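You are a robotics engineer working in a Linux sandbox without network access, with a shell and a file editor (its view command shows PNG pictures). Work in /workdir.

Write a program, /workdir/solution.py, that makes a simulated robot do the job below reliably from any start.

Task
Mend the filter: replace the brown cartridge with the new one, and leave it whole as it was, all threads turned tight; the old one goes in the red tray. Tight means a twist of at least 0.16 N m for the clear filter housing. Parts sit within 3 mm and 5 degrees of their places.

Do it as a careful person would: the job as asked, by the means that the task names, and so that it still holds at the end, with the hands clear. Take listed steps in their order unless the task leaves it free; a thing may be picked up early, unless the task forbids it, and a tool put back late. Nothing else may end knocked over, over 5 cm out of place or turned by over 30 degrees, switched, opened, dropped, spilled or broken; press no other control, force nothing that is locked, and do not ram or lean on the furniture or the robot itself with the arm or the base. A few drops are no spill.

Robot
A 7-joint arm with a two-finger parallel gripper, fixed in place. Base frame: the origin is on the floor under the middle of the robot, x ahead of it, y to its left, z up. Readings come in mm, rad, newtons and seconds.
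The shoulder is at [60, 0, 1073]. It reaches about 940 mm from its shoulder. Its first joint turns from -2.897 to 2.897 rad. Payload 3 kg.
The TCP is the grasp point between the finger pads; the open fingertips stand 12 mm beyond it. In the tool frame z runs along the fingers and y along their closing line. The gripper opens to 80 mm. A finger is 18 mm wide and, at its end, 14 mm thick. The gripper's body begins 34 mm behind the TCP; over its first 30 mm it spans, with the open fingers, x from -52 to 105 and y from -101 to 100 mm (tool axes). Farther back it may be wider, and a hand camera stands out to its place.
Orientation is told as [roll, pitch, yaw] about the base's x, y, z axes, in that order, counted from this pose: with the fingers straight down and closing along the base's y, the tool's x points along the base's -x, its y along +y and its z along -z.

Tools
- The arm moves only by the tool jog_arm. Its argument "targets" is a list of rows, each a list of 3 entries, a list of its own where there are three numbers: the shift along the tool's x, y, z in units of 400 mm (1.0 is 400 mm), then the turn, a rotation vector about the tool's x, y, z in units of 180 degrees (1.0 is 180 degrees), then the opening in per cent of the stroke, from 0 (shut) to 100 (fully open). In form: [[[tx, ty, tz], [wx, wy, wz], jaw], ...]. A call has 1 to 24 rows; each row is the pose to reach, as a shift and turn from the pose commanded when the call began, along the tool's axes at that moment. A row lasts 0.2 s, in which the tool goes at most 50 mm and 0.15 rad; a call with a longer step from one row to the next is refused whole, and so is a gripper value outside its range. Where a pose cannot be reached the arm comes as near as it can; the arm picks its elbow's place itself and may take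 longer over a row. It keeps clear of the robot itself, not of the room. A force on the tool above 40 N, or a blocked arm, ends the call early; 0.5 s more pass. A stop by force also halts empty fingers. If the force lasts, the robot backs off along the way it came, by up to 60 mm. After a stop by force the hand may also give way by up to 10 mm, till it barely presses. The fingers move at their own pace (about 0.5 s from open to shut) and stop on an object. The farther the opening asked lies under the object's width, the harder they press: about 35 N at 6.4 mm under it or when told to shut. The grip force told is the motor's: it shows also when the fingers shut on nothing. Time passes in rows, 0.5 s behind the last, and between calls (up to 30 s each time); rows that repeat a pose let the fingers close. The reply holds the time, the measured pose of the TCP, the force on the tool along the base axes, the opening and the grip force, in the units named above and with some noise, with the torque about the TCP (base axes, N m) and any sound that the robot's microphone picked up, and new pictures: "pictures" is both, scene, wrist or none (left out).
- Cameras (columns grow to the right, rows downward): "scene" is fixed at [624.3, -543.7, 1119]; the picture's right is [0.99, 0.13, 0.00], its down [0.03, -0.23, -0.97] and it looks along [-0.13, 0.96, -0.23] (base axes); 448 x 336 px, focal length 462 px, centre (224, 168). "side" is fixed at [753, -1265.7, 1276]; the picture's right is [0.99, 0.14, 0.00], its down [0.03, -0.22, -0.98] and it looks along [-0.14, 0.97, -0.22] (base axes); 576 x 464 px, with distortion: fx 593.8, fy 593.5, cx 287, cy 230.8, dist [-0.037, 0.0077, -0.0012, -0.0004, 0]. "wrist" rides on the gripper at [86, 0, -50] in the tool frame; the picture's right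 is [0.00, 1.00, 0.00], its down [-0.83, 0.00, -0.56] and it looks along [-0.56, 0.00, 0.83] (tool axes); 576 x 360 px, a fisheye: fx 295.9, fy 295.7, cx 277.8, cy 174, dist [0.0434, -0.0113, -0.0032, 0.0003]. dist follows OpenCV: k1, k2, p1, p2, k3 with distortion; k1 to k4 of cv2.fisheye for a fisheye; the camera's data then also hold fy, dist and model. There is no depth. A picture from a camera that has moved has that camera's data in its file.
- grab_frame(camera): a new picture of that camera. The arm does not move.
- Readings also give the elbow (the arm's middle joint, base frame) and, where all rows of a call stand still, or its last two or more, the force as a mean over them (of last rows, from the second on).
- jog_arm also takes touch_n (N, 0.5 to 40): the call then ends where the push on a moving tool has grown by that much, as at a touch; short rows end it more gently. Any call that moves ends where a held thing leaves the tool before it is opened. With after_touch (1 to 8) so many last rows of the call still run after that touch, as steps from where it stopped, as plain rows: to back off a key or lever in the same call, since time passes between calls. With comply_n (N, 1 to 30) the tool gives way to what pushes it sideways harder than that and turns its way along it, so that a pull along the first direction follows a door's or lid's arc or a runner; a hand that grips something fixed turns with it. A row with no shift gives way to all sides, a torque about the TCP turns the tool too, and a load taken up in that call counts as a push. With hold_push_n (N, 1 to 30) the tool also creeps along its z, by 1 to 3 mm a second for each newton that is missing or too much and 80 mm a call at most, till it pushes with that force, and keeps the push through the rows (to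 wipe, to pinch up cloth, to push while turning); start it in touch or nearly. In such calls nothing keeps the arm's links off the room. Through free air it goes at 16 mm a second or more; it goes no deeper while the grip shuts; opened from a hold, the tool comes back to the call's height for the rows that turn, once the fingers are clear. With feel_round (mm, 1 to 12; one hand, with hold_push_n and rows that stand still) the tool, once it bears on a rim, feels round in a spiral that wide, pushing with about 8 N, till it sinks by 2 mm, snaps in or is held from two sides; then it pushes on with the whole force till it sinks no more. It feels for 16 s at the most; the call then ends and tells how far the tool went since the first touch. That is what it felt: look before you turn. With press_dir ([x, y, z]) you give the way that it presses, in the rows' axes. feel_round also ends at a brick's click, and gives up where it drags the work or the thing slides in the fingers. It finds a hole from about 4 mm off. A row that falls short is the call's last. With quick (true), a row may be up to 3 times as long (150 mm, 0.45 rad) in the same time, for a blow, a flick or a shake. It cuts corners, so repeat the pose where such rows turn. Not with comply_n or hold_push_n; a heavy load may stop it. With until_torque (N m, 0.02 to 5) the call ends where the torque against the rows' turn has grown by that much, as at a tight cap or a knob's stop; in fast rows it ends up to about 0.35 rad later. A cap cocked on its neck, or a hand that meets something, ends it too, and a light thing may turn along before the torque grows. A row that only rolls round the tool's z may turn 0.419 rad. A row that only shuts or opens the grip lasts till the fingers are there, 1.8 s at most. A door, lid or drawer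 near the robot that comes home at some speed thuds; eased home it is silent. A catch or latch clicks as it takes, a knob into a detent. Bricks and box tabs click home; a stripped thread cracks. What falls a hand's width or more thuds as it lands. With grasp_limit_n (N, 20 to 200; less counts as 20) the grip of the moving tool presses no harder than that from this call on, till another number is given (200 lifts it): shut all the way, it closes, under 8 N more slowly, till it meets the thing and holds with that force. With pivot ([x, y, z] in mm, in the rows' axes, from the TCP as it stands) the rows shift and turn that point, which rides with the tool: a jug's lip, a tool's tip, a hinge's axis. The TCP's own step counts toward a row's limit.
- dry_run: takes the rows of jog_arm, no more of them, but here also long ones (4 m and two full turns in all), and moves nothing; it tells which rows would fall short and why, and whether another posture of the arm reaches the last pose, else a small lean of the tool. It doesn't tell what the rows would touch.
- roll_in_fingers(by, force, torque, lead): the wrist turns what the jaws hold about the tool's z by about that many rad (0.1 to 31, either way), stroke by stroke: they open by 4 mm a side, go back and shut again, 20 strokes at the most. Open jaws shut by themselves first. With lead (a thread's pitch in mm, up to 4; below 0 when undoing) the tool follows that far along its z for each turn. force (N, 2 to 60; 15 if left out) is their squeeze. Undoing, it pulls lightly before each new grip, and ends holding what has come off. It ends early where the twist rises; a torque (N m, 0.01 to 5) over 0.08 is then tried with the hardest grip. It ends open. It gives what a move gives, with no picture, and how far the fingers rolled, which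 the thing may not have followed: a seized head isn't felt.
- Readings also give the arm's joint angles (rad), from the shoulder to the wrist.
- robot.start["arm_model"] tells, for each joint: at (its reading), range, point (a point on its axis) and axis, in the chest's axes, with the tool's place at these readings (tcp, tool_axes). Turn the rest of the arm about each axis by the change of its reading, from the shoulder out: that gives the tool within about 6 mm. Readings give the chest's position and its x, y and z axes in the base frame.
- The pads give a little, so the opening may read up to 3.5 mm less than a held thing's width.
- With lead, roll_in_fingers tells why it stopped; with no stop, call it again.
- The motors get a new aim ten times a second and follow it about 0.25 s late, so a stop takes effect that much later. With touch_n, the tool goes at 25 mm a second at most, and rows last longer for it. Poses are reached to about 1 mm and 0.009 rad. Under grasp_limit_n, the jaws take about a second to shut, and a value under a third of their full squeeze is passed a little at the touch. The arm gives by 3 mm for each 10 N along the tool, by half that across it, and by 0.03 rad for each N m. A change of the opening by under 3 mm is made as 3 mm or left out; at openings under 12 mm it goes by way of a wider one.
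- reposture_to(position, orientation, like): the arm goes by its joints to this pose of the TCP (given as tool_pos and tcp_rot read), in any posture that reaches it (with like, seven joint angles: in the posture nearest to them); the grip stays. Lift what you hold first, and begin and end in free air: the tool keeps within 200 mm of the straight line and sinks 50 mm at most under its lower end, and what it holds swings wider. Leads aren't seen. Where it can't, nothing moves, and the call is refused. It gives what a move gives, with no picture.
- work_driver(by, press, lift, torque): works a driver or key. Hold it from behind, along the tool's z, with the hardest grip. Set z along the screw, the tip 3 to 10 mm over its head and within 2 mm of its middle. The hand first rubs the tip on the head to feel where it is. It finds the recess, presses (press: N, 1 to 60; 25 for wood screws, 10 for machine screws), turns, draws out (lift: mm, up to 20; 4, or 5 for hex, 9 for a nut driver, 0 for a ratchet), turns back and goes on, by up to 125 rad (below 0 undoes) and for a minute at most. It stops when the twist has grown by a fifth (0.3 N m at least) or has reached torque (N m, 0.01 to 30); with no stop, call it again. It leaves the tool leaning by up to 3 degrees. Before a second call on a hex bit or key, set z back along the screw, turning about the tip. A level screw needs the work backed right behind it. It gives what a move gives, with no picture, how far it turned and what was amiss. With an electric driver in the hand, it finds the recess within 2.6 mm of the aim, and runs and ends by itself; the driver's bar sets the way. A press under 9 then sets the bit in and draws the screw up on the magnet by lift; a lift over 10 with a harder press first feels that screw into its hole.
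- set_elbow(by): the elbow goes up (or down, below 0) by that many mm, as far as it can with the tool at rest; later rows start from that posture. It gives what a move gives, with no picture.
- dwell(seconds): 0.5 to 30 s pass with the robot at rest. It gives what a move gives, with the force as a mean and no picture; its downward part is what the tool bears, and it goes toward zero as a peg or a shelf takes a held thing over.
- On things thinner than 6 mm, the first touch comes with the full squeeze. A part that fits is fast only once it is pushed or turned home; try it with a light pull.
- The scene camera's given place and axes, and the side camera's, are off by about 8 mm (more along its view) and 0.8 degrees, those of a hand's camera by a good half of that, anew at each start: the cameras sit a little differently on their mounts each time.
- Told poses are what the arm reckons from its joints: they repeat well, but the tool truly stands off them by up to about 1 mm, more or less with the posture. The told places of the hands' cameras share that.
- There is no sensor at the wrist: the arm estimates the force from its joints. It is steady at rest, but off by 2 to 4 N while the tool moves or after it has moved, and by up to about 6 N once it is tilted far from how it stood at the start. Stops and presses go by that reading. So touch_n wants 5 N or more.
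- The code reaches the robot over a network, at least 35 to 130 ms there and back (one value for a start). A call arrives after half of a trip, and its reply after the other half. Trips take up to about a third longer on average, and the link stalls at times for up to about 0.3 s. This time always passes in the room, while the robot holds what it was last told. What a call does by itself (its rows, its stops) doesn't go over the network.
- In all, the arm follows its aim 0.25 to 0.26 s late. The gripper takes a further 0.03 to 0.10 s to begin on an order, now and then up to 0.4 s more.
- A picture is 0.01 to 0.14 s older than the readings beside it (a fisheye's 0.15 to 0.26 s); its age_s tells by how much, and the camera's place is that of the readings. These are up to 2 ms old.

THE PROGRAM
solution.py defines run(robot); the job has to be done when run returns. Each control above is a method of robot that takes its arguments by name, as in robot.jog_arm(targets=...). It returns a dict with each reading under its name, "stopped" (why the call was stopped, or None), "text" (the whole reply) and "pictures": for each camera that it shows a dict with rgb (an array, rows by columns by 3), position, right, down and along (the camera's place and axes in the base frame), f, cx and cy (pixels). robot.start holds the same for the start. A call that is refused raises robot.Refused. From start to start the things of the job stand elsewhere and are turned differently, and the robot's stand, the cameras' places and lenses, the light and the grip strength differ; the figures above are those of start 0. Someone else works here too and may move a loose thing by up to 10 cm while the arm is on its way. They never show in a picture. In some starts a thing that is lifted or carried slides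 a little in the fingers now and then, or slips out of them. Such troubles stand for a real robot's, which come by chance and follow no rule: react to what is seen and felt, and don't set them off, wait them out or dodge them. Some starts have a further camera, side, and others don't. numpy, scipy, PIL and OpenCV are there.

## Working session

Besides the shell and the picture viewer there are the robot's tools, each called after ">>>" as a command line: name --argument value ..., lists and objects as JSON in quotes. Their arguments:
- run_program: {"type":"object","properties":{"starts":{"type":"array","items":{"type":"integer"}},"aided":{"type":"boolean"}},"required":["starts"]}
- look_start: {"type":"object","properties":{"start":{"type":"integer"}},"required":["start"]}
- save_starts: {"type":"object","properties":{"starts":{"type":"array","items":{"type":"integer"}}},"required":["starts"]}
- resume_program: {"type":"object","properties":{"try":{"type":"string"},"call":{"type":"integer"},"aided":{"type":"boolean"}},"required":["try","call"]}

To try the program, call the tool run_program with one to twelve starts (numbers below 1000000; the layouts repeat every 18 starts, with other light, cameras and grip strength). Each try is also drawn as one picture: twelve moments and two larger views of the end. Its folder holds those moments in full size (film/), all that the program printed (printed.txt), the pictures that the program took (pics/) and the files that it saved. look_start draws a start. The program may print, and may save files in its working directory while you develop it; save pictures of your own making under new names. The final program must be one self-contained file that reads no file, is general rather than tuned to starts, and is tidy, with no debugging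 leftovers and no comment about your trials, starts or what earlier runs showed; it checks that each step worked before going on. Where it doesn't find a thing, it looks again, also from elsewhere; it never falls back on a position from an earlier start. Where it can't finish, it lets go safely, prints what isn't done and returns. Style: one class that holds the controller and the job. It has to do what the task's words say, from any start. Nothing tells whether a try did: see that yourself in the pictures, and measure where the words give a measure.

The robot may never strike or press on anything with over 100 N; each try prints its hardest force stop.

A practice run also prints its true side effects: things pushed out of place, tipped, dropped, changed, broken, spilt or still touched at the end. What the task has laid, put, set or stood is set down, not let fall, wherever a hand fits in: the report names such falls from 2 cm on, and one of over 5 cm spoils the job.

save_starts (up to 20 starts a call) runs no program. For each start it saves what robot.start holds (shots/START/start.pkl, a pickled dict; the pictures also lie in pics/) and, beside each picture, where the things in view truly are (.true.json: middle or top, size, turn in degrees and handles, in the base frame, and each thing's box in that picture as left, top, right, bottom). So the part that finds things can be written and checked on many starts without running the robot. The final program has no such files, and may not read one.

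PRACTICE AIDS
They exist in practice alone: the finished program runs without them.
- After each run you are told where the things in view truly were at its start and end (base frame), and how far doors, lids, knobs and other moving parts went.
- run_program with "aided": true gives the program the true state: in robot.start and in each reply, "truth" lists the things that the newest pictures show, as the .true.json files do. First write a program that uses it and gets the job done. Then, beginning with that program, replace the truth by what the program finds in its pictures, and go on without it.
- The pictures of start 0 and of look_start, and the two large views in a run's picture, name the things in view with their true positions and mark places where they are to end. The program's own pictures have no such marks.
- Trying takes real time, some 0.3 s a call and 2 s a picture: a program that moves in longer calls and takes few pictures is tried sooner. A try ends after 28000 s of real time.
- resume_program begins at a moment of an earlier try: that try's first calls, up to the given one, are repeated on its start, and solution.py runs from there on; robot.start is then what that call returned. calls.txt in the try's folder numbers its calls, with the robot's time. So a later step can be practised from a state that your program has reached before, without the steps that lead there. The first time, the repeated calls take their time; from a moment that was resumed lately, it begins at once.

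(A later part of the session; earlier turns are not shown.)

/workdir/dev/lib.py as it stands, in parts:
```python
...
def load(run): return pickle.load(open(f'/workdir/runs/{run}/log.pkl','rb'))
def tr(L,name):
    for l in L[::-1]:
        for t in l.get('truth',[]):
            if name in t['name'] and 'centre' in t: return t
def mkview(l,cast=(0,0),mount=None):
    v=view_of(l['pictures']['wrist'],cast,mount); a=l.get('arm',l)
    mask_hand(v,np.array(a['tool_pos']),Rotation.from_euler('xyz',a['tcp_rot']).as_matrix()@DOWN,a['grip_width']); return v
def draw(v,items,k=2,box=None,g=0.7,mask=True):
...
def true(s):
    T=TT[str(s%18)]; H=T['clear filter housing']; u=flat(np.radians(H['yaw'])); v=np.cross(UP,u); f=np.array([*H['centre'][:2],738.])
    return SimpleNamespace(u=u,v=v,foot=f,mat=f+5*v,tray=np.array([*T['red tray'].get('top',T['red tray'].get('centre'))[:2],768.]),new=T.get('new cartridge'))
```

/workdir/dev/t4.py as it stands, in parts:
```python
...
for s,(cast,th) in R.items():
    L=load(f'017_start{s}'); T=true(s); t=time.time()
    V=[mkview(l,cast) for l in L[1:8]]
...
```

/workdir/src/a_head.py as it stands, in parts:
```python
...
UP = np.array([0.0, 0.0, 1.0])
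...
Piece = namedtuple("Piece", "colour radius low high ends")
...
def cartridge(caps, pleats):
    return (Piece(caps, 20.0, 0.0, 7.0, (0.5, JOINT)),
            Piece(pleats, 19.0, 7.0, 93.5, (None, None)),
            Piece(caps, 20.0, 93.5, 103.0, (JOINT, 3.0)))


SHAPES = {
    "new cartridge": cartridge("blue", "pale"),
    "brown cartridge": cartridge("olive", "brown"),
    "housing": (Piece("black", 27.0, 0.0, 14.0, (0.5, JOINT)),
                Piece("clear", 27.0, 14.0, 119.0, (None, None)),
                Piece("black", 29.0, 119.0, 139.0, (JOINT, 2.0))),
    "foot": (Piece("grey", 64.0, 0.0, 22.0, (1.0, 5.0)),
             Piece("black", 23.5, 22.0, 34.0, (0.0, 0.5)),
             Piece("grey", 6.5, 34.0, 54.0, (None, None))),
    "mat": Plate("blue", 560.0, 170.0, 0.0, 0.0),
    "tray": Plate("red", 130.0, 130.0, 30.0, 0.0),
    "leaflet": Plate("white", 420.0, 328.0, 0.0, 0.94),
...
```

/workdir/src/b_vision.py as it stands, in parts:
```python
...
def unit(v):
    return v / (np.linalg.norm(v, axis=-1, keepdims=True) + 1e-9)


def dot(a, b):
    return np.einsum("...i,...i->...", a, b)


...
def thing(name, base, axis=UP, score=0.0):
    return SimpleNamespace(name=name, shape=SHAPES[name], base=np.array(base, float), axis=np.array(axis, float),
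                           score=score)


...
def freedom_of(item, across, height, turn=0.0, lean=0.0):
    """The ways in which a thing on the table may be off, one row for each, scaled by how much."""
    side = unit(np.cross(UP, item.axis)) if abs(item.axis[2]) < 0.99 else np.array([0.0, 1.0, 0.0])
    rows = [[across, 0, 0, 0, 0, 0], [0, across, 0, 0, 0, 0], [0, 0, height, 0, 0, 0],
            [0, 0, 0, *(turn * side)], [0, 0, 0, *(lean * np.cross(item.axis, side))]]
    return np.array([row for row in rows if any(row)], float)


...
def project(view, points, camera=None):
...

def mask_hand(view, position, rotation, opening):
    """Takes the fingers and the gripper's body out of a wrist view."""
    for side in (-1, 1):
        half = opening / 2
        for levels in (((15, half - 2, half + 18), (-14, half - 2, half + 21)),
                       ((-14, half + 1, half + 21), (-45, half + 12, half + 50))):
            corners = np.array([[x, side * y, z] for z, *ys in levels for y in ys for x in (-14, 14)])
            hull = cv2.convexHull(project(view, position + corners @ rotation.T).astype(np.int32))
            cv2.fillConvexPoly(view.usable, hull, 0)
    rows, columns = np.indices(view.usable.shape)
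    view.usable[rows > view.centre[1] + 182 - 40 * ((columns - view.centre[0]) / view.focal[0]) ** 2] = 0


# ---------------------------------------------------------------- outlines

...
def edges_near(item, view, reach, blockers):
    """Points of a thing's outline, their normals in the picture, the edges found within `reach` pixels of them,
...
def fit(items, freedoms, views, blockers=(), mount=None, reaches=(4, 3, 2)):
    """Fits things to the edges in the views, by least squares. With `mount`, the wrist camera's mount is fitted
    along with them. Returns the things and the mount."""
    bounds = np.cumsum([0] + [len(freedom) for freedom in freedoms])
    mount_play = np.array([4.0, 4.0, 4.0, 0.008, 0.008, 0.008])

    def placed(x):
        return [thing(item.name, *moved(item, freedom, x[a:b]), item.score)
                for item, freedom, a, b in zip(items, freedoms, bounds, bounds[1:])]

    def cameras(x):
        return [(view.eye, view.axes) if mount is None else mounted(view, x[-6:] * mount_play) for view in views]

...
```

```bash
cd /workdir/dev && cat > t5.py <<'E'
from lib import *
L=load('008_start0'); L2=load('009_start0'); L3=load('011_start0')
for n,LL in (('008',L),('009',L2),('011',L3)):
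    for i,l in enumerate(LL): print(n,i,list(l['pictures']),l['arm'])
ims=[]
for l in L+L2+L3:
    if 'wrist' in l['pictures']:
        ims.append(cv2.resize(l['pictures']['wrist']['rgb'][:,:,::-1],None,fx=.6,fy=.6,interpolation=cv2.INTER_AREA))
while len(ims)%5: ims.append(0*ims[0])
cv2.imwrite('c.png',np.vstack([np.hstack(ims[i:i+5]) for i in range(0,len(ims),5)]))
E
python3 t5.py
```

```text
008 0 ['wrist'] {'tool_pos': [378.2, 526.5, 1040.5], 'tcp_rot': [0.0, 0.0, 0.777], 'grip_width': 57.9}
008 1 ['wrist'] {'tool_pos': [378.2, 526.0, 943.7], 'tcp_rot': [0.0, -0.002, 0.777], 'grip_width': 80.1}
008 2 ['wrist'] {'tool_pos': [541.5, 364.4, 950.6], 'tcp_rot': [-0.005, 0.004, 0.787], 'grip_width': 80.1}
008 3 ['wrist'] {'tool_pos': [540.9, 363.3, 862.3], 'tcp_rot': [0.002, -0.002, 0.787], 'grip_width': 80.1}
008 4 ['wrist'] {'tool_pos': [540.8, 363.6, 927.8], 'tcp_rot': [0.002, -0.002, 0.787], 'grip_width': 39.9}
008 5 ['scene'] {'tool_pos': [540.8, 363.6, 927.8], 'tcp_rot': [0.002, -0.002, 0.787], 'grip_width': 39.9}
008 6 ['wrist'] {'tool_pos': [685.5, 227.3, 929.8], 'tcp_rot': [-0.002, 0.002, 0.787], 'grip_width': 39.9}
008 7 ['wrist'] {'tool_pos': [686.0, 226.4, 932.1], 'tcp_rot': [0.0, 0.002, 0.787], 'grip_width': 80.1}
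008 8 ['wrist'] {'tool_pos': [541.2, 363.3, 949.7], 'tcp_rot': [0.005, -0.002, 0.782], 'grip_width': 80.1}
008 9 ['wrist'] {'tool_pos': [561.4, 384.3, 840.2], 'tcp_rot': [0.003, -0.002, 0.782], 'grip_width': 80.1}
008 10 ['wrist'] {'tool_pos': [521.0, 343.8, 830.0], 'tcp_rot': [-0.004, 0.003, 0.791], 'grip_width': 80.1}
008 11 ['scene'] {'tool_pos': [521.0, 343.8, 830.0], 'tcp_rot': [-0.004, 0.003, 0.791], 'grip_width': 80.1}
009 0 ['wrist'] {'tool_pos': [469.0, 447.8, 950.1], 'tcp_rot': [0.005, -0.005, -0.78], 'grip_width': 80.1}
009 1 ['wrist'] {'tool_pos': [469.2, 448.3, 827.8], 'tcp_rot': [-0.005, 0.0, -0.782], 'grip_width': 80.1}
009 2 ['wrist'] {'tool_pos': [469.4, 448.1, 937.7], 'tcp_rot': [-0.005, 0.002, -0.782], 'grip_width': 0.0}
009 3 ['wrist'] {'tool_pos': [541.5, 363.8, 920.1], 'tcp_rot': [0.0, -0.009, 0.787], 'grip_width': 0.0}
009 4 ['wrist'] {'tool_pos': [540.8, 363.4, 853.9], 'tcp_rot': [-0.002, 0.006, 0.787], 'grip_width': 0.0}
009 5 ['wrist'] {'tool_pos': [542.5, 362.8, 854.5], 'tcp_rot': [-0.002, 0.005, 0.778], 'grip_width': 0.0}
009 6 ['wrist'] {'tool_pos': [543.1, 361.1, 853.4], 'tcp_rot': [-0.002, 0.002, 0.787], 'grip_width': 0.0}
009 7 ['wrist'] {'tool_pos': [545.1, 361.0, 853.4], 'tcp_rot': [0.005, -0.003, 0.787], 'grip_width': 0.0}
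009 8 ['wrist'] {'tool_pos': [545.5, 359.3, 854.6], 'tcp_rot': [-0.002, 0.002, 0.787], 'grip_width': 0.0}
009 9 ['wrist'] {'tool_pos': [540.6, 363.6, 953.9], 'tcp_rot': [-0.002, -0.004, 0.783], 'grip_width': 80.1}
009 10 ['wrist'] {'tool_pos': [378.2, 526.8, 950.2], 'tcp_rot': [-0.002, -0.002, 0.783], 'grip_width': 80.1}
009 11 ['wrist'] {'tool_pos': [378.4, 527.0, 1033.5], 'tcp_rot': [0.005, 0.0, 0.785], 'grip_width': 57.9}
009 12 ['wrist'] {'tool_pos': [541.0, 363.9, 1029.9], 'tcp_rot': [0.005, 0.0, 0.785], 'grip_width': 57.9}
009 13 ['wrist'] {'tool_pos': [540.8, 364.2, 1010.1], 'tcp_rot': [-0.007, -0.001, 0.785], 'grip_width': 57.9}
009 14 ['wrist'] {'tool_pos': [541.5, 364.2, 910.3], 'tcp_rot': [-0.009, -0.001, 0.785], 'grip_width': 57.9}
009 15 ['wrist'] {'tool_pos': [541.4, 364.2, 894.8], 'tcp_rot': [-0.002, 0.0, 0.785], 'grip_width': 57.9}
011 0 ['wrist'] {'tool_pos': [540.4, 363.8, 920.1], 'tcp_rot': [0.002, -0.009, 0.787], 'grip_width': 0.0}
011 1 ['wrist'] {'tool_pos': [541.1, 364.4, 854.6], 'tcp_rot': [0.0, 0.005, 0.778], 'grip_width': 0.0}
011 2 ['wrist'] {'tool_pos': [542.8, 362.9, 853.9], 'tcp_rot': [-0.002, 0.003, 0.787], 'grip_width': 0.0}
011 3 ['wrist'] {'tool_pos': [543.7, 361.0, 854.0], 'tcp_rot': [-0.005, -0.002, 0.787], 'grip_width': 0.0}
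011 4 ['wrist'] {'tool_pos': [544.4, 360.7, 854.8], 'tcp_rot': [0.0, 0.003, 0.786], 'grip_width': 0.0}
011 5 ['wrist'] {'tool_pos': [546.6, 359.5, 853.7], 'tcp_rot': [0.002, -0.007, 0.787], 'grip_width': 0.0}
011 6 ['wrist'] {'tool_pos': [540.6, 364.5, 954.6], 'tcp_rot': [0.0, 0.004, 0.778], 'grip_width': 80.1}
011 7 ['wrist'] {'tool_pos': [378.7, 527.0, 950.3], 'tcp_rot': [0.0, 0.005, 0.787], 'grip_width': 80.1}
011 8 ['wrist'] {'tool_pos': [378.1, 527.6, 976.6], 'tcp_rot': [0.0, 0.002, 0.789], 'grip_width': 0.0}
011 9 ['wrist'] {'tool_pos': [541.1, 364.1, 1030.6], 'tcp_rot': [0.0, 0.002, 0.78], 'grip_width': 0.0}
011 10 ['wrist'] {'tool_pos': [541.0, 364.1, 1009.6], 'tcp_rot': [-0.003, -0.002, 0.787], 'grip_width': 0.0}
011 11 ['wrist'] {'tool_pos': [541.3, 364.5, 909.6], 'tcp_rot': [-0.003, -0.004, 0.787], 'grip_width': 0.0}
011 12 ['wrist'] {'tool_pos': [541.7, 364.2, 879.6], 'tcp_rot': [-0.003, -0.002, 0.787], 'grip_width': 0.0}
```

View /workdir/dev/c.png

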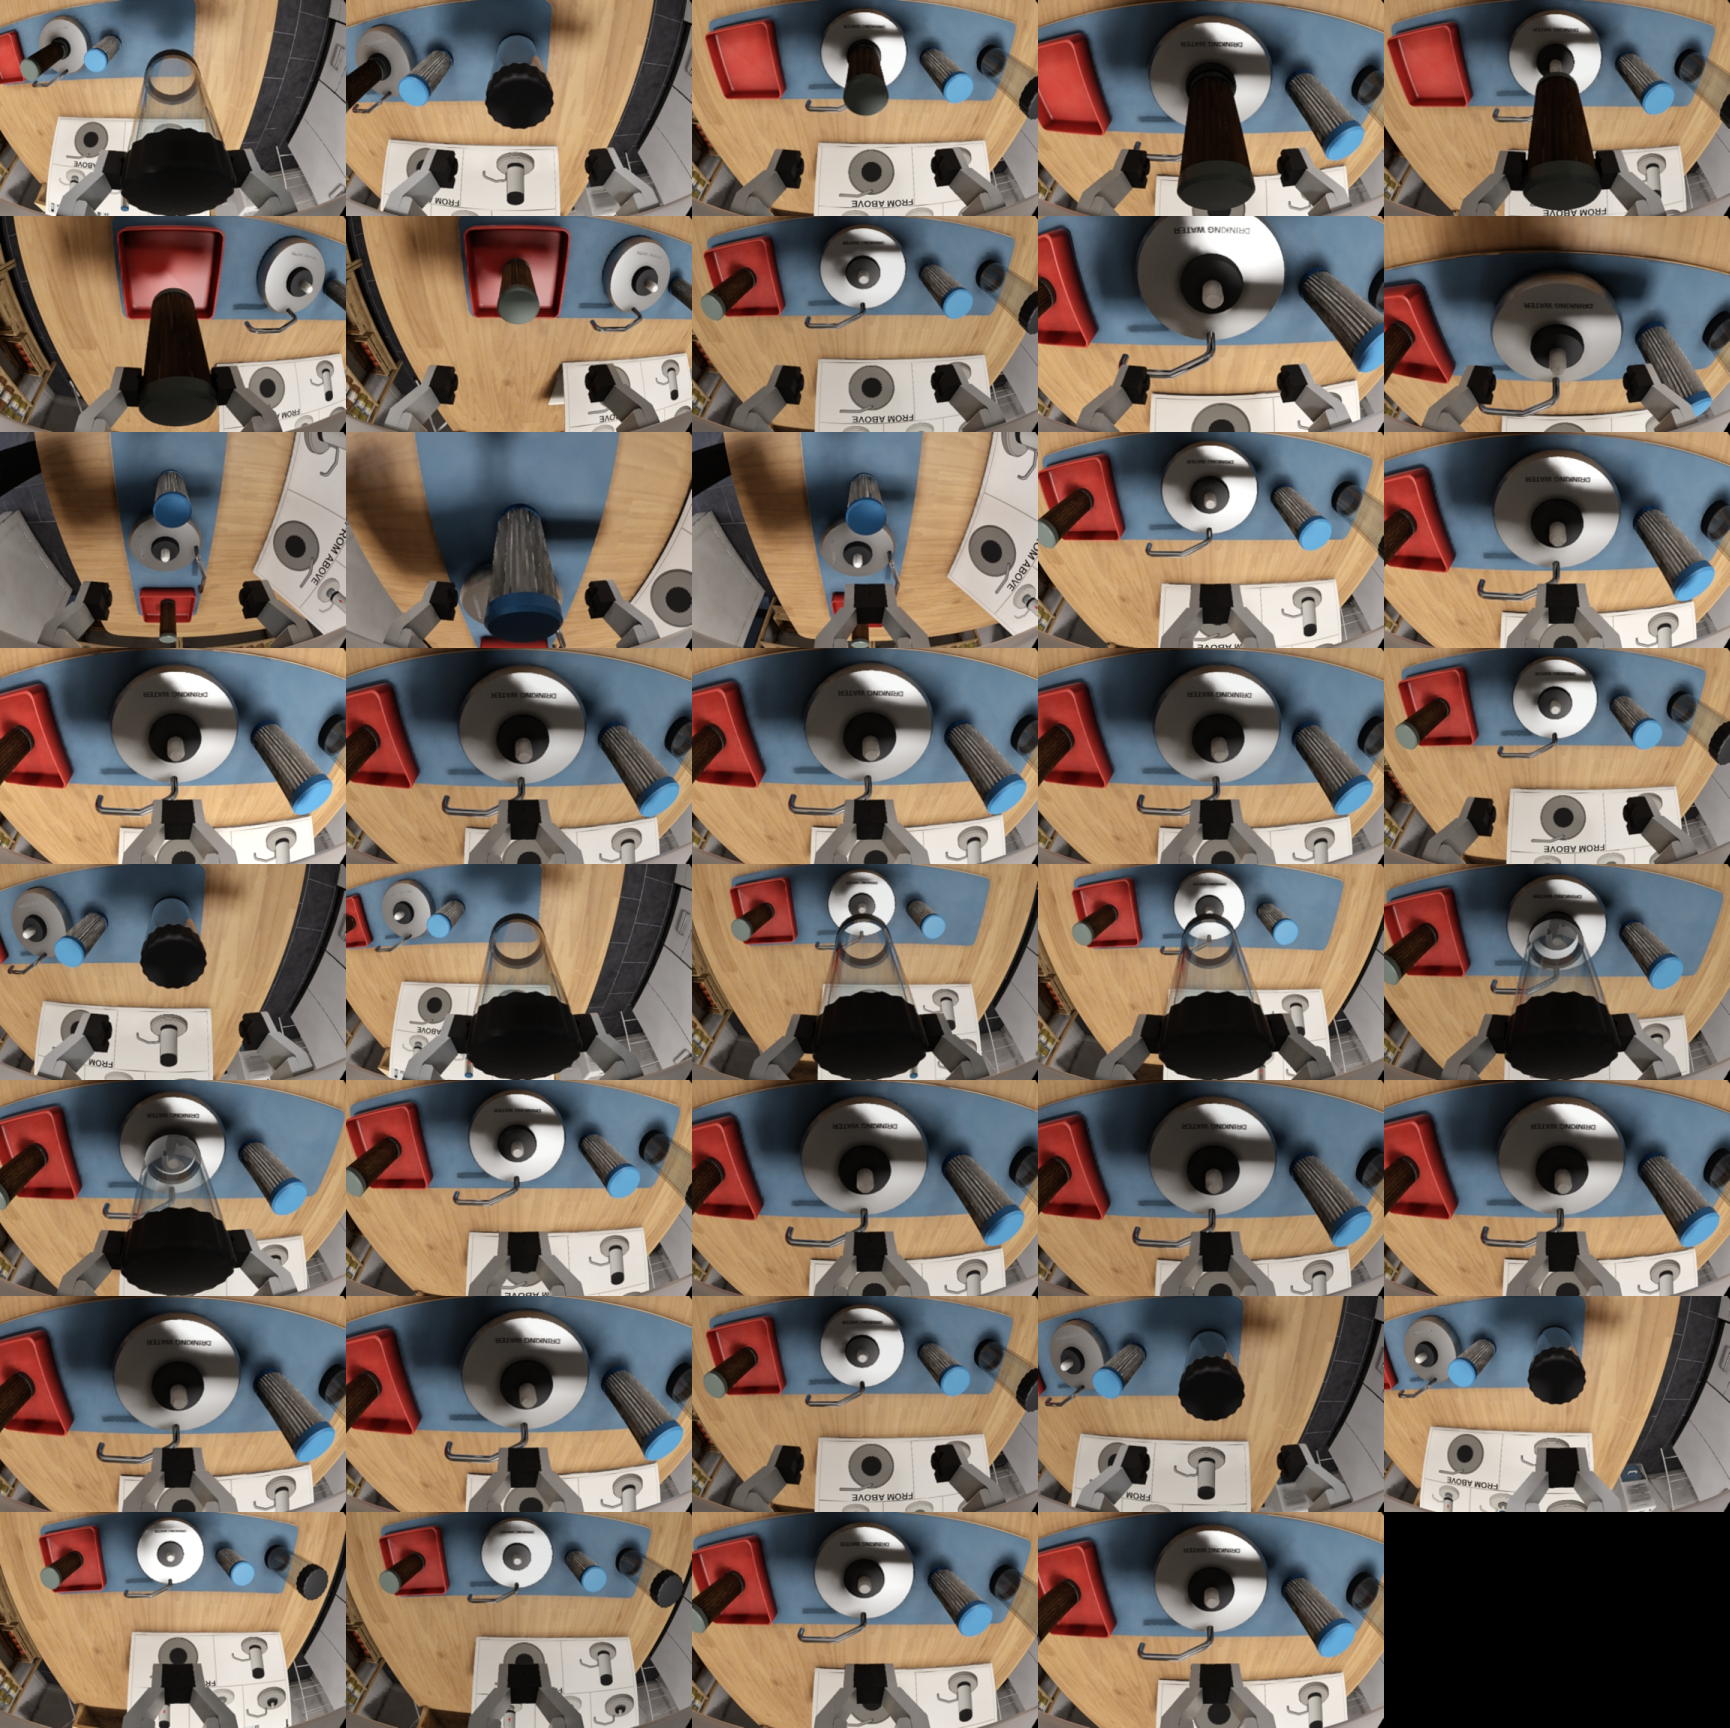

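```bash
cd /workdir && python3 - <<'E'
s=open('/workdir/src/a_head.py').read()
s=s.replace('Piece("grey", 64.0, 0.0, 22.0, (1.0, 5.0))','Piece("grey", 62.0, 20.0, 21.0, (0.0, 0.0))').replace('23.5, 22.0, 34.0','23.5, 21.0, 34.0')
open('/workdir/src/a_head.py','w').write(s)
s=open('/workdir/src/b_vision.py').read()
s=s.replace("mount_play = np.array([4.0, 4.0, 4.0, 0.008, 0.008, 0.008])","mount_play = np.array([4.0, 4.0, 7.0, 0.008, 0.008, 0.008])")
open('/workdir/src/b_vision.py','w').write(s)
E
cd dev && cat > t6.py <<'E'
from lib import *
R=pickle.load(open('t3.pkl','rb')); out={}; res={}
def tally(its,V):
    for it in its:
        for v in V:
            e=edges_near(it,v,3,[o for o in its if o is not it and not isinstance(o.shape,Plate)])
            if not e: continue
            P,N,E,W=e; d=np.linalg.norm(P-v.eye,axis=1)
            off=dot(E-project(v,P),N)*d/296
            if isinstance(it.shape,Plate):
                for p,o,w in zip(P,off,W):
                    if w>.5: res.setdefault((it.name,0,'top' if p[2]>it.base[2]-1 else 'wall'),[]).append(o)
                continue
            h=(P-it.base)@it.axis; rad=unit(P-it.base-h[:,None]*it.axis); e=v.eye-it.base; e=unit(e-(e@it.axis)*it.axis)
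            marks=sorted({x for p in it.shape for x in (p.low,p.high)})
            for a,c,o,w,dd in zip(h,rad@e,off,W,d):
                k=min(marks,key=lambda m:abs(m-a)); k=k if abs(k-a)<3.2 else -1
                if w>0.5 and dd<400: res.setdefault((it.name,k,'near' if c>.6 else 'far' if c<-.5 else 'side'),[]).append(o)
for s,(cast,th) in R.items():
    L=load(f'017_start{s}'); T=true(s); t=time.time()
    V=[mkview(l,cast) for l in L[1:8]]
    N=tr(L,'new'); ax=th['new'].axis*(-1 if s in (6,13,14) else 1)
    its=[thing('housing',T.foot+22*UP),thing('foot',T.foot),thing('mat',T.mat,T.u),thing('tray',T.tray,T.u),thing('new cartridge',N['centre']-51.5*ax,ax)]
    fr=[freedom_of(its[0],8,0),freedom_of(its[1],8,0),freedom_of(its[2],8,0,.02),freedom_of(its[3],8,0,.05),freedom_of(its[4],8,0,.1*(its[4].axis[2]<.5))]
    its,m=fit(its,fr,V,mount=np.zeros(6),reaches=(14,12,10,8,6,4,3,2))
    print(s,m[:3],np.degrees(m[3:]),'H',(its[0].base-T.foot)[:2],'F',(its[1].base-its[0].base)[:2],'M',(its[2].base-T.mat)[:2],'T',(its[3].base-T.tray)[:2],'N',(its[4].base+51.5*its[4].axis-N['centre'])[:2],'%.1fs'%(time.time()-t))
    out[s]=(cast,m,its); tally(its,V)
L=load('008_start0'); L2=load('009_start0'); L3=load('011_start0')
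V=[mkview(L[i],(0.1,0)) for i in (7,8,9,10)]+[mkview(L2[i],(0.1,0)) for i in (0,1,3,4,9,10)]+[mkview(L3[i],(0.1,0)) for i in (7,8,9)]
its=[thing('new cartridge',[469,448,738]),thing('foot',[541,364,738]),thing('housing',[378,527,738]),thing('brown cartridge',[686,226,742])]
its,m=fit(its,[freedom_of(i,4,0) for i in its],V,mount=np.zeros(6),reaches=(14,12,10,8,6,4,3,2))
print(m[:3],np.degrees(m[3:]),[i.base for i in its]); out[0]=((.1,0),m,its)
for i in its: i.name='0 '+i.name
tally(its,V)
pickle.dump(out,open('t6.pkl','wb'))
for k in sorted(res):
    if len(res[k])>15: print(k,len(res[k]),np.percentile(res[k],[25,50,75]))
E
python3 t6.py
```

```text
1 [-0.01  2.63 -5.5 ] [-0.17  0.13 -0.11] H [-0.53 -1.18] F [ 0.72 -0.12] M [ 0.75 -1.66] T [ 1.58 -3.8 ] N [-0.29  0.53] 3.0s
2 [ 1.65  2.51 -1.76] [ 0.06 -0.24 -0.13] H [0.89 0.9 ] F [ 0.74 -0.06] M [2.37 0.67] T [4.39 0.15] N [0.38 1.84] 2.8s
3 [ -3.62  -1.   -15.42] [ 0.2   0.44 -0.13] H [-0.74 -0.79] F [1.06 0.51] M [ 0.3  -0.58] T [ 1.69 -2.36] N [-0.28  0.03] 3.0s
4 [-1.48  4.15  0.73] [ 0.66  0.11 -0.72] H [-0.62 -0.93] F [0.71 0.01] M [ 0.56 -1.76] T [ 1.05 -3.67] N [-1.14  0.11] 2.9s
5 [ 1.67  1.34 -3.1 ] [-0.03 -0.02 -0.05] H [-0.91 -0.75] F [0.61 0.1 ] M [ 0.43 -1.37] T [ 0.32 -3.27] N [-0.66  0.81] 3.0s
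6 [-1.23  3.18 -9.44] [0.03 0.23 0.5 ] H [-0.58 -1.19] F [0.53 0.03] M [-0.15 -1.97] T [ 1.35 -3.87] N [-1.89 -1.7 ] 3.1s
7 [-5.46  2.09  5.5 ] [ 0.2  -0.21 -0.15] H [1.31 0.36] F [0.49 0.17] M [ 3.06 -1.06] T [ 2.7  -2.93] N [0.27 1.96] 2.9s
8 [ 1.29 -3.25 -8.67] [ 0.04 -0.18 -0.06] H [-0.13  0.44] F [ 0.5 -0. ] M [ 1.11 -0.74] T [ 1.28 -2.25] N [0.26 1.65] 3.0s
9 [-0.82  5.91 -3.64] [-0.34 -0.04 -0.2 ] H [-1.98  0.99] F [0.26 0.2 ] M [ 6.98 -7.99] T [-0.07 -1.25] N [-1.85  1.15] 3.0s
10 [ 0.1  -2.25 -7.66] [-0.33 -0.02  0.32] H [-0.33 -1.37] F [ 0.68 -0.08] M [ 0.93 -1.55] T [ 2.16 -3.46] N [-0.64 -0.59] 2.9s
13 [2.04 0.01 0.31] [ 0.37  0.37 -0.08] H [ 1.83 -0.4 ] F [0.39 0.01] M [-6.28  7.75] T [ 3.45 -3.81] N [ 0.47 -0.61] 2.9s
14 [ 3.48  1.64 -1.79] [-0.09  0.11  0.58] H [1.16 0.93] F [ 0.51 -0.16] M [ 0.91 -0.17] T [ 0.07 -1.95] N [-0.14  1.23] 3.1s
[-5.48  3.54 -1.7 ] [-0.68 -0.21 -0.01] [array([469.  , 448.84, 738.  ]), array([540.73, 364.85, 738.  ]), array([377.61, 527.53, 738.  ]), array([686.2 , 227.61, 742.  ])]
('0 brown cartridge', -1, 'side') 183 [0.07 0.21 0.39]
('0 brown cartridge', 0.0, 'near') 146 [0.01 0.15 0.33]
('0 brown cartridge', 0.0, 'side') 55 [-0.24  0.02  0.13]
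('0 brown cartridge', 7.0, 'near') 116 [-2.01 -0.12  1.96]
('0 brown cartridge', 7.0, 'side') 68 [-0.49  0.33  0.89]
('0 brown cartridge', 93.5, 'near') 72 [-0.3  -0.09  0.05]
('0 brown cartridge', 93.5, 'side') 41 [-0.6  -0.06  0.3 ]
('0 brown cartridge', 103.0, 'side') 32 [-0.3  -0.09  0.1 ]
('0 foot', -1, 'side') 70 [0.5  0.77 0.99]
('0 foot', 20.0, 'near') 303 [-1.49 -1.22 -0.86]
('0 foot', 20.0, 'side') 29 [-1.29 -1.2  -1.12]
('0 foot', 21.0, 'far') 123 [-0.45 -0.1   0.15]
('0 foot', 21.0, 'near') 259 [-0.57 -0.19  0.33]
('0 foot', 21.0, 'side') 255 [-0.66 -0.05  0.42]
('0 foot', 34.0, 'far') 177 [-1.09 -0.87 -0.59]
('0 foot', 34.0, 'side') 152 [-0.63 -0.06  0.58]
('0 foot', 54.0, 'side') 22 [-0.14  0.07  0.52]
('0 housing', -1, 'side') 29 [-0.19  0.16  0.46]
('0 housing', 0.0, 'near') 190 [0.71 1.29 1.74]
('0 housing', 0.0, 'side') 75 [0.17 1.73 2.19]
('0 housing', 14.0, 'near') 183 [-1.17 -0.39  0.37]
('0 housing', 14.0, 'side') 56 [-1.23 -0.96 -0.34]
('0 housing', 119.0, 'near') 143 [-0.99 -0.54 -0.08]
('0 housing', 119.0, 'side') 42 [-0.62 -0.17  0.18]
('0 housing', 139.0, 'far') 75 [-0.48 -0.12  0.29]
('0 housing', 139.0, 'side') 66 [-0.64 -0.22  0.16]
('0 new cartridge', -1, 'side') 250 [-0.4   0.36  0.95]
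('0 new cartridge', 0.0, 'near') 166 [0.02 0.36 0.68]
('0 new cartridge', 0.0, 'side') 41 [-0.63 -0.18  0.21]
('0 new cartridge', 7.0, 'near') 193 [0.1  1.14 1.73]
('0 new cartridge', 7.0, 'side') 99 [-0.47  0.56  1.21]
('0 new cartridge', 93.5, 'near') 160 [-0.72 -0.28  0.14]
('0 new cartridge', 93.5, 'side') 88 [-0.7  -0.23  0.58]
('0 new cartridge', 103.0, 'far') 112 [-0.23  0.17  0.44]
('0 new cartridge', 103.0, 'side') 53 [-0.25  0.07  0.39]
('foot', 20.0, 'near') 1411 [-0.89 -0.21  0.08]
('foot', 20.0, 'side') 65 [-1.63 -1.35 -0.99]
('foot', 21.0, 'far') 179 [-0.64 -0.2   0.15]
('foot', 21.0, 'near') 69 [-0.44 -0.08  0.15]
('foot', 21.0, 'side') 835 [-0.58 -0.17  0.15]
('housing', -1, 'side') 369 [-0.06  0.27  0.6 ]
('housing', 0.0, 'near') 998 [-0.3   1.42  2.37]
('housing', 0.0, 'side') 337 [1.14 1.95 2.53]
('housing', 14.0, 'near') 910 [-2.   -1.59 -0.95]
('housing', 14.0, 'side') 228 [-2.15 -1.07  0.22]
('housing', 119.0, 'near') 1857 [-0.83 -0.42  0.03]
('housing', 119.0, 'side') 727 [-0.78 -0.37  0.12]
('housing', 139.0, 'far') 1329 [-0.38 -0.06  0.33]
('housing', 139.0, 'side') 1017 [-0.47 -0.12  0.21]
('mat', 0, 'top') 2661 [-1.19 -0.36  0.44]
('new cartridge', -1, 'side') 498 [-0.56 -0.08  0.58]
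('new cartridge', 0.0, 'far') 17 [0.56 0.6  0.73]
('new cartridge', 0.0, 'near') 217 [0.14 0.45 0.87]
('new cartridge', 0.0, 'side') 99 [-0.09  0.46  1.01]
('new cartridge', 7.0, 'near') 379 [0.35 0.87 1.39]
('new cartridge', 7.0, 'side') 192 [-0.27  0.4   1.33]
('new cartridge', 93.5, 'near') 472 [-0.77 -0.27  0.2 ]
('new cartridge', 93.5, 'side') 279 [-0.68 -0.03  0.5 ]
('new cartridge', 103.0, 'far') 266 [-0.31  0.22  0.6 ]
('new cartridge', 103.0, 'side') 203 [-0.92 -0.36  0.54]
('tray', 0, 'top') 3032 [-3.35 -1.99 -0.78]
('tray', 0, 'wall') 2623 [-2.11 -0.74 -0.09]
```

```bash
cd /workdir/dev && cat > t7.py <<'E'
from lib import *
O=pickle.load(open('t6.pkl','rb'))
L=load('008_start0'); L2=load('009_start0'); L3=load('011_start0')
c,m,its=O[0]
for i in its: i.name=i.name[2:]
def pair(v,items,box,k=4): 
    a=draw(v,[],k,box,g=0.55,mask=False); b=draw(v,items,k,box,g=0.55); return np.vstack([a,b])
ims=[pair(mkview(L2[10],c,m),its,(235,40,335,150)),pair(mkview(L2[11],c,m),[thing('housing',[378.4,527,738+150])],(235,70,335,180)),pair(mkview(L[8],c,m),its,(235,40,335,150))]
c,m,its=O[4]; LL=load('017_start4')
ims.append(pair(mkview(LL[5],c,m),its,(225,60,325,170)))
cv2.imwrite('c.png',np.hstack(ims))
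E
python3 t7.py
```

```text
(no output)
```

View /workdir/dev/c.png

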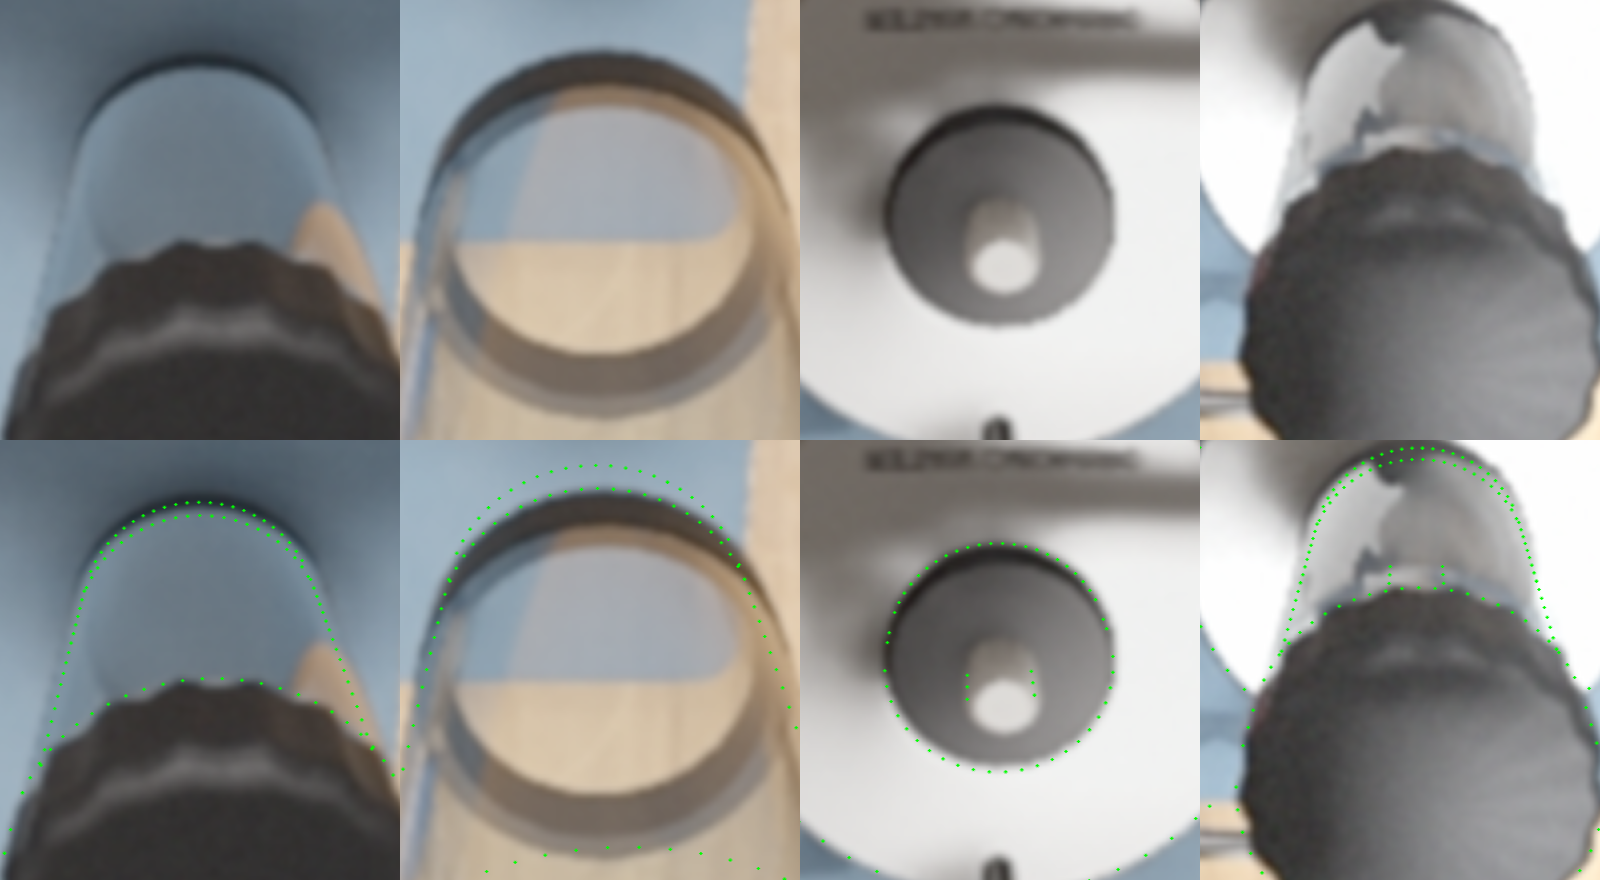

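```bash
cd /workdir && python3 - <<'E'
s=open('/workdir/src/a_head.py').read()
s=s.replace('Piece("grey", 62.0, 20.0, 21.0, (0.0, 0.0))','Piece("grey", 61.7, 20.8, 21.0, (0.0, 0.0))').replace('23.5, 21.0, 34.0, (0.0, 0.5)','23.4, 21.0, 34.0, (0.0, 1.5)')
s=s.replace('"black", 27.0, 0.0, 14.0','"black", 28.5, 0.0, 13.0').replace('27.0, 14.0, 119.0','27.5, 13.0, 120.0').replace('29.0, 119.0, 139.0','28.9, 120.0, 139.0')
s=s.replace('20.0, 0.0, 7.0, (0.5','20.0, 0.0, 8.5, (0.0').replace('19.0, 7.0, 93.5','19.2, 8.5, 94.0').replace('93.5, 103.0','94.0, 103.0').replace('130.0, 130.0, 30.0','127.0, 127.0, 30.0')
open('/workdir/src/a_head.py','w').write(s)
E
cd dev && cat > t8.py <<'E'
from lib import *
import lib
O=pickle.load(open('t6.pkl','rb'))
src=open('/workdir/src/b_vision.py').read()
for s,(cast,m,its) in O.items():
    if s==0: continue
    L=load(f'017_start{s}'); row=[]
    for k in (0.97,0.98,0.99,1,1.01,1.02,1.03):
        V=[mkview(l,cast,m) for l in L[1:8]]
        for v in V: v.focal=v.focal*k
        I=[thing(i.name,i.base,i.axis) for i in its]
        fr=[freedom_of(I[0],8,0),freedom_of(I[1],8,0),freedom_of(I[2],8,0,.02),freedom_of(I[3],8,0,.05),freedom_of(I[4],8,0,.1*(I[4].axis[2]<.5))]
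        I,mm=fit(I,fr,V,mount=m,reaches=(6,4,3))
        c=[]
        for it in I:
            for v in V:
                e=edges_near(it,v,3,[o for o in I if o is not it and not isinstance(o.shape,Plate)])
                if e: P,N,E,W=e; c.append(np.log1p((dot(E-project(v,P),N)/.7)**2)[W>.5])
        row.append('%.3f(%4.0f)'%(np.concatenate(c).mean(),mm[2]))
    print(s,*row)
E
python3 t8.py
```

```text
1 0.635(   4) 0.577(   1) 0.535(  -2) 0.547(  -5) 0.594(  -8) 0.663( -11) 0.724( -14)
2 0.615(   8) 0.552(   5) 0.502(   2) 0.475(  -1) 0.518(  -5) 0.601(  -8) 0.713( -11)
3 0.598(  -5) 0.581(  -9) 0.507( -11) 0.509( -15) 0.577( -18) 0.669( -21) 0.767( -24)
4 0.633(  10) 0.593(   7) 0.530(   5) 0.536(   2) 0.578(  -2) 0.665(  -5) 0.715(  -7)
5 0.692(   7) 0.597(   4) 0.531(   1) 0.512(  -2) 0.559(  -5) 0.654(  -9) 0.693( -11)
6 0.627(   2) 0.542(  -2) 0.456(  -5) 0.441(  -9) 0.467( -12) 0.541( -16) 0.664( -19)
7 0.800(  16) 0.720(  12) 0.617(  10) 0.576(   6) 0.589(   3) 0.659(   0) 0.686(  -2)
8 0.661(   0) 0.587(  -3) 0.538(  -6) 0.514(  -9) 0.551( -12) 0.621( -15) 0.663( -18)
9 0.624(   7) 0.539(   4) 0.497(   1) 0.503(  -3) 0.531(  -6) 0.622(  -9) 0.613( -13)
10 0.654(   2) 0.602(  -1) 0.553(  -4) 0.553(  -7) 0.598( -10) 0.680( -14) 0.750( -17)
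13 0.733(  11) 0.613(   8) 0.521(   5) 0.482(   1) 0.497(  -2) 0.568(  -6) 0.630(  -9)
14 0.728(   9) 0.628(   6) 0.541(   2) 0.519(  -1) 0.539(  -5) 0.605(  -9) 0.691( -12)
```

```bash
cd /workdir && python3 - <<'E'
s=open('/workdir/src/b_vision.py').read()
a=s.index('def mask_hand'); b=s.index('# ---------------------------------------------------------------- outlines')
s=s[:a]+'''def mask_hand(view, position, rotation, opening):
    """Takes the fingers and the gripper's body out of a wrist view."""
    for side in (-1, 1):
        for section in zip(FINGER, FINGER[1:]):
            corners = np.array([[x, side * (opening / 2 + y), z] for z, *ys in section for y in ys for x in (-12, 12)])
            hull = cv2.convexHull(np.int32(project(view, position + corners @ rotation.T).round()))
            cv2.fillConvexPoly(view.usable, hull, 0)
    rows, columns = np.indices(view.usable.shape)
    view.usable[rows > view.centre[1] + 178 - 40 * ((columns - view.centre[0]) / view.focal[0]) ** 2] = 0


'''+s[b:]
open('/workdir/src/b_vision.py','w').write(s)
s=open('/workdir/src/a_head.py').read()
s+='''
# A finger, from its tip backwards: tool z, and how far its two faces stand out from the pad.
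FINGER = ((14.0, -1.5, 16.0), (-11.0, -1.5, 22.0), (-12.0, 4.0, 23.0), (-26.0, 14.0, 40.0), (-50.0, 14.0, 46.0))
'''
open('/workdir/src/a_head.py','w').write(s)
E
cd dev && python3 t6.py | tail -52 | awk '{print}' | grep -v "^[0-9]" | cut -c1-70 | paste - - && cat > t7.py <<'E'
from lib import *
O=pickle.load(open('t6.pkl','rb'))
L=load('008_start0'); L2=load('009_start0'); L3=load('011_start0')
c,m,its=O[0]
box=(0,200,576,360)
ims=[draw(mkview(l,c,m),[],1.5,box,g=0.5) for l in (L[0],L[4],L[8],L2[3])]
for s in (3,7,8,4):
    c,m,its=O[s]; ims.append(draw(mkview(load(f'017_start{s}')[5],c,m),[],1.5,box,g=.5))
cv2.imwrite('c.png',np.vstack([np.hstack(ims[i:i+2]) for i in range(0,8,2)]))
E
python3 t7.py
```

```text
('0 foot', 20.8, 'near') 299 [-0.88 -0.53 -0.2 ]	('0 foot', 20.8, 'side') 27 [-0.93 -0.7  -0.64]
('0 foot', 21.0, 'far') 122 [-0.33 -0.07  0.15]	('0 foot', 21.0, 'side') 174 [-0.32 -0.09  0.22]
('0 foot', 34.0, 'far') 176 [-0.72 -0.47 -0.23]	('0 foot', 34.0, 'side') 152 [-0.29  0.15  0.66]
('0 foot', 54.0, 'side') 22 [-0.52  0.37  0.57]	('0 housing', -1, 'side') 33 [-0.08  0.28  0.5 ]
('0 housing', 0.0, 'near') 191 [0.23 0.49 0.92]	('0 housing', 0.0, 'side') 69 [-0.12  0.63  0.81]
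('0 housing', 13.0, 'near') 187 [0.41 1.27 2.05]	('0 housing', 13.0, 'side') 60 [0.01 0.59 1.08]
('0 housing', 120.0, 'near') 137 [-0.32  0.15  0.65]	('0 housing', 120.0, 'side') 44 [-0.29  0.13  0.5 ]
('0 housing', 139.0, 'far') 75 [-0.48 -0.15  0.13]	('0 housing', 139.0, 'side') 66 [-0.55 -0.17  0.06]
('0 new cartridge', -1, 'side') 237 [-0.41  0.33  0.82]	('0 new cartridge', 0.0, 'near') 165 [-0.18  0.19  0.46]
('0 new cartridge', 0.0, 'side') 57 [-0.66 -0.35  0.2 ]	('0 new cartridge', 8.5, 'near') 198 [-0.01  0.53  1.04]
('0 new cartridge', 8.5, 'side') 119 [-0.51  0.33  1.1 ]	('0 new cartridge', 94.0, 'near') 162 [-0.33 -0.07  0.2 ]
('0 new cartridge', 94.0, 'side') 90 [-0.63 -0.13  0.41]	('0 new cartridge', 103.0, 'far') 104 [-0.13  0.17  0.49]
('0 new cartridge', 103.0, 'side') 55 [-0.27  0.13  0.46]	('foot', 20.8, 'near') 1399 [-0.69 -0.27  0.01]
('foot', 20.8, 'side') 65 [-1.1  -0.8  -0.61]	('foot', 21.0, 'far') 180 [-0.19  0.15  0.56]
('foot', 21.0, 'near') 68 [-0.35 -0.12  0.14]	('foot', 21.0, 'side') 840 [-0.36 -0.01  0.32]
('housing', -1, 'side') 384 [-0.11  0.26  0.56]	('housing', 0.0, 'near') 941 [0.11 0.57 0.93]
('housing', 0.0, 'side') 343 [0.13 0.64 0.98]	('housing', 13.0, 'near') 895 [-0.09  0.23  0.62]
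('housing', 13.0, 'side') 298 [-0.87 -0.05  0.68]	('housing', 120.0, 'near') 1861 [-0.35  0.05  0.42]
('housing', 120.0, 'side') 733 [-0.56 -0.11  0.27]	('housing', 139.0, 'far') 1341 [-0.31 -0.    0.32]
('housing', 139.0, 'side') 1015 [-0.45 -0.1   0.25]	('mat', 0, 'top') 2638 [-1.42 -0.5   0.38]
('new cartridge', -1, 'side') 492 [-0.53 -0.13  0.41]	('new cartridge', 0.0, 'far') 17 [-0.39 -0.36 -0.25]
('new cartridge', 0.0, 'near') 218 [-0.17  0.16  0.61]	('new cartridge', 0.0, 'side') 125 [-0.56 -0.05  0.61]
('new cartridge', 8.5, 'near') 365 [-0.02  0.38  0.94]	('new cartridge', 8.5, 'side') 224 [-0.61  0.08  0.98]
('new cartridge', 94.0, 'near') 478 [-0.56 -0.15  0.28]	('new cartridge', 94.0, 'side') 277 [-0.48 -0.05  0.38]
('new cartridge', 103.0, 'far') 277 [-0.14  0.23  0.55]	('new cartridge', 103.0, 'side') 203 [-0.66 -0.15  0.41]
('tray', 0, 'top') 3182 [-1.14 -0.66 -0.06]	('tray', 0, 'wall') 2604 [-1.15 -0.56 -0.04]
```

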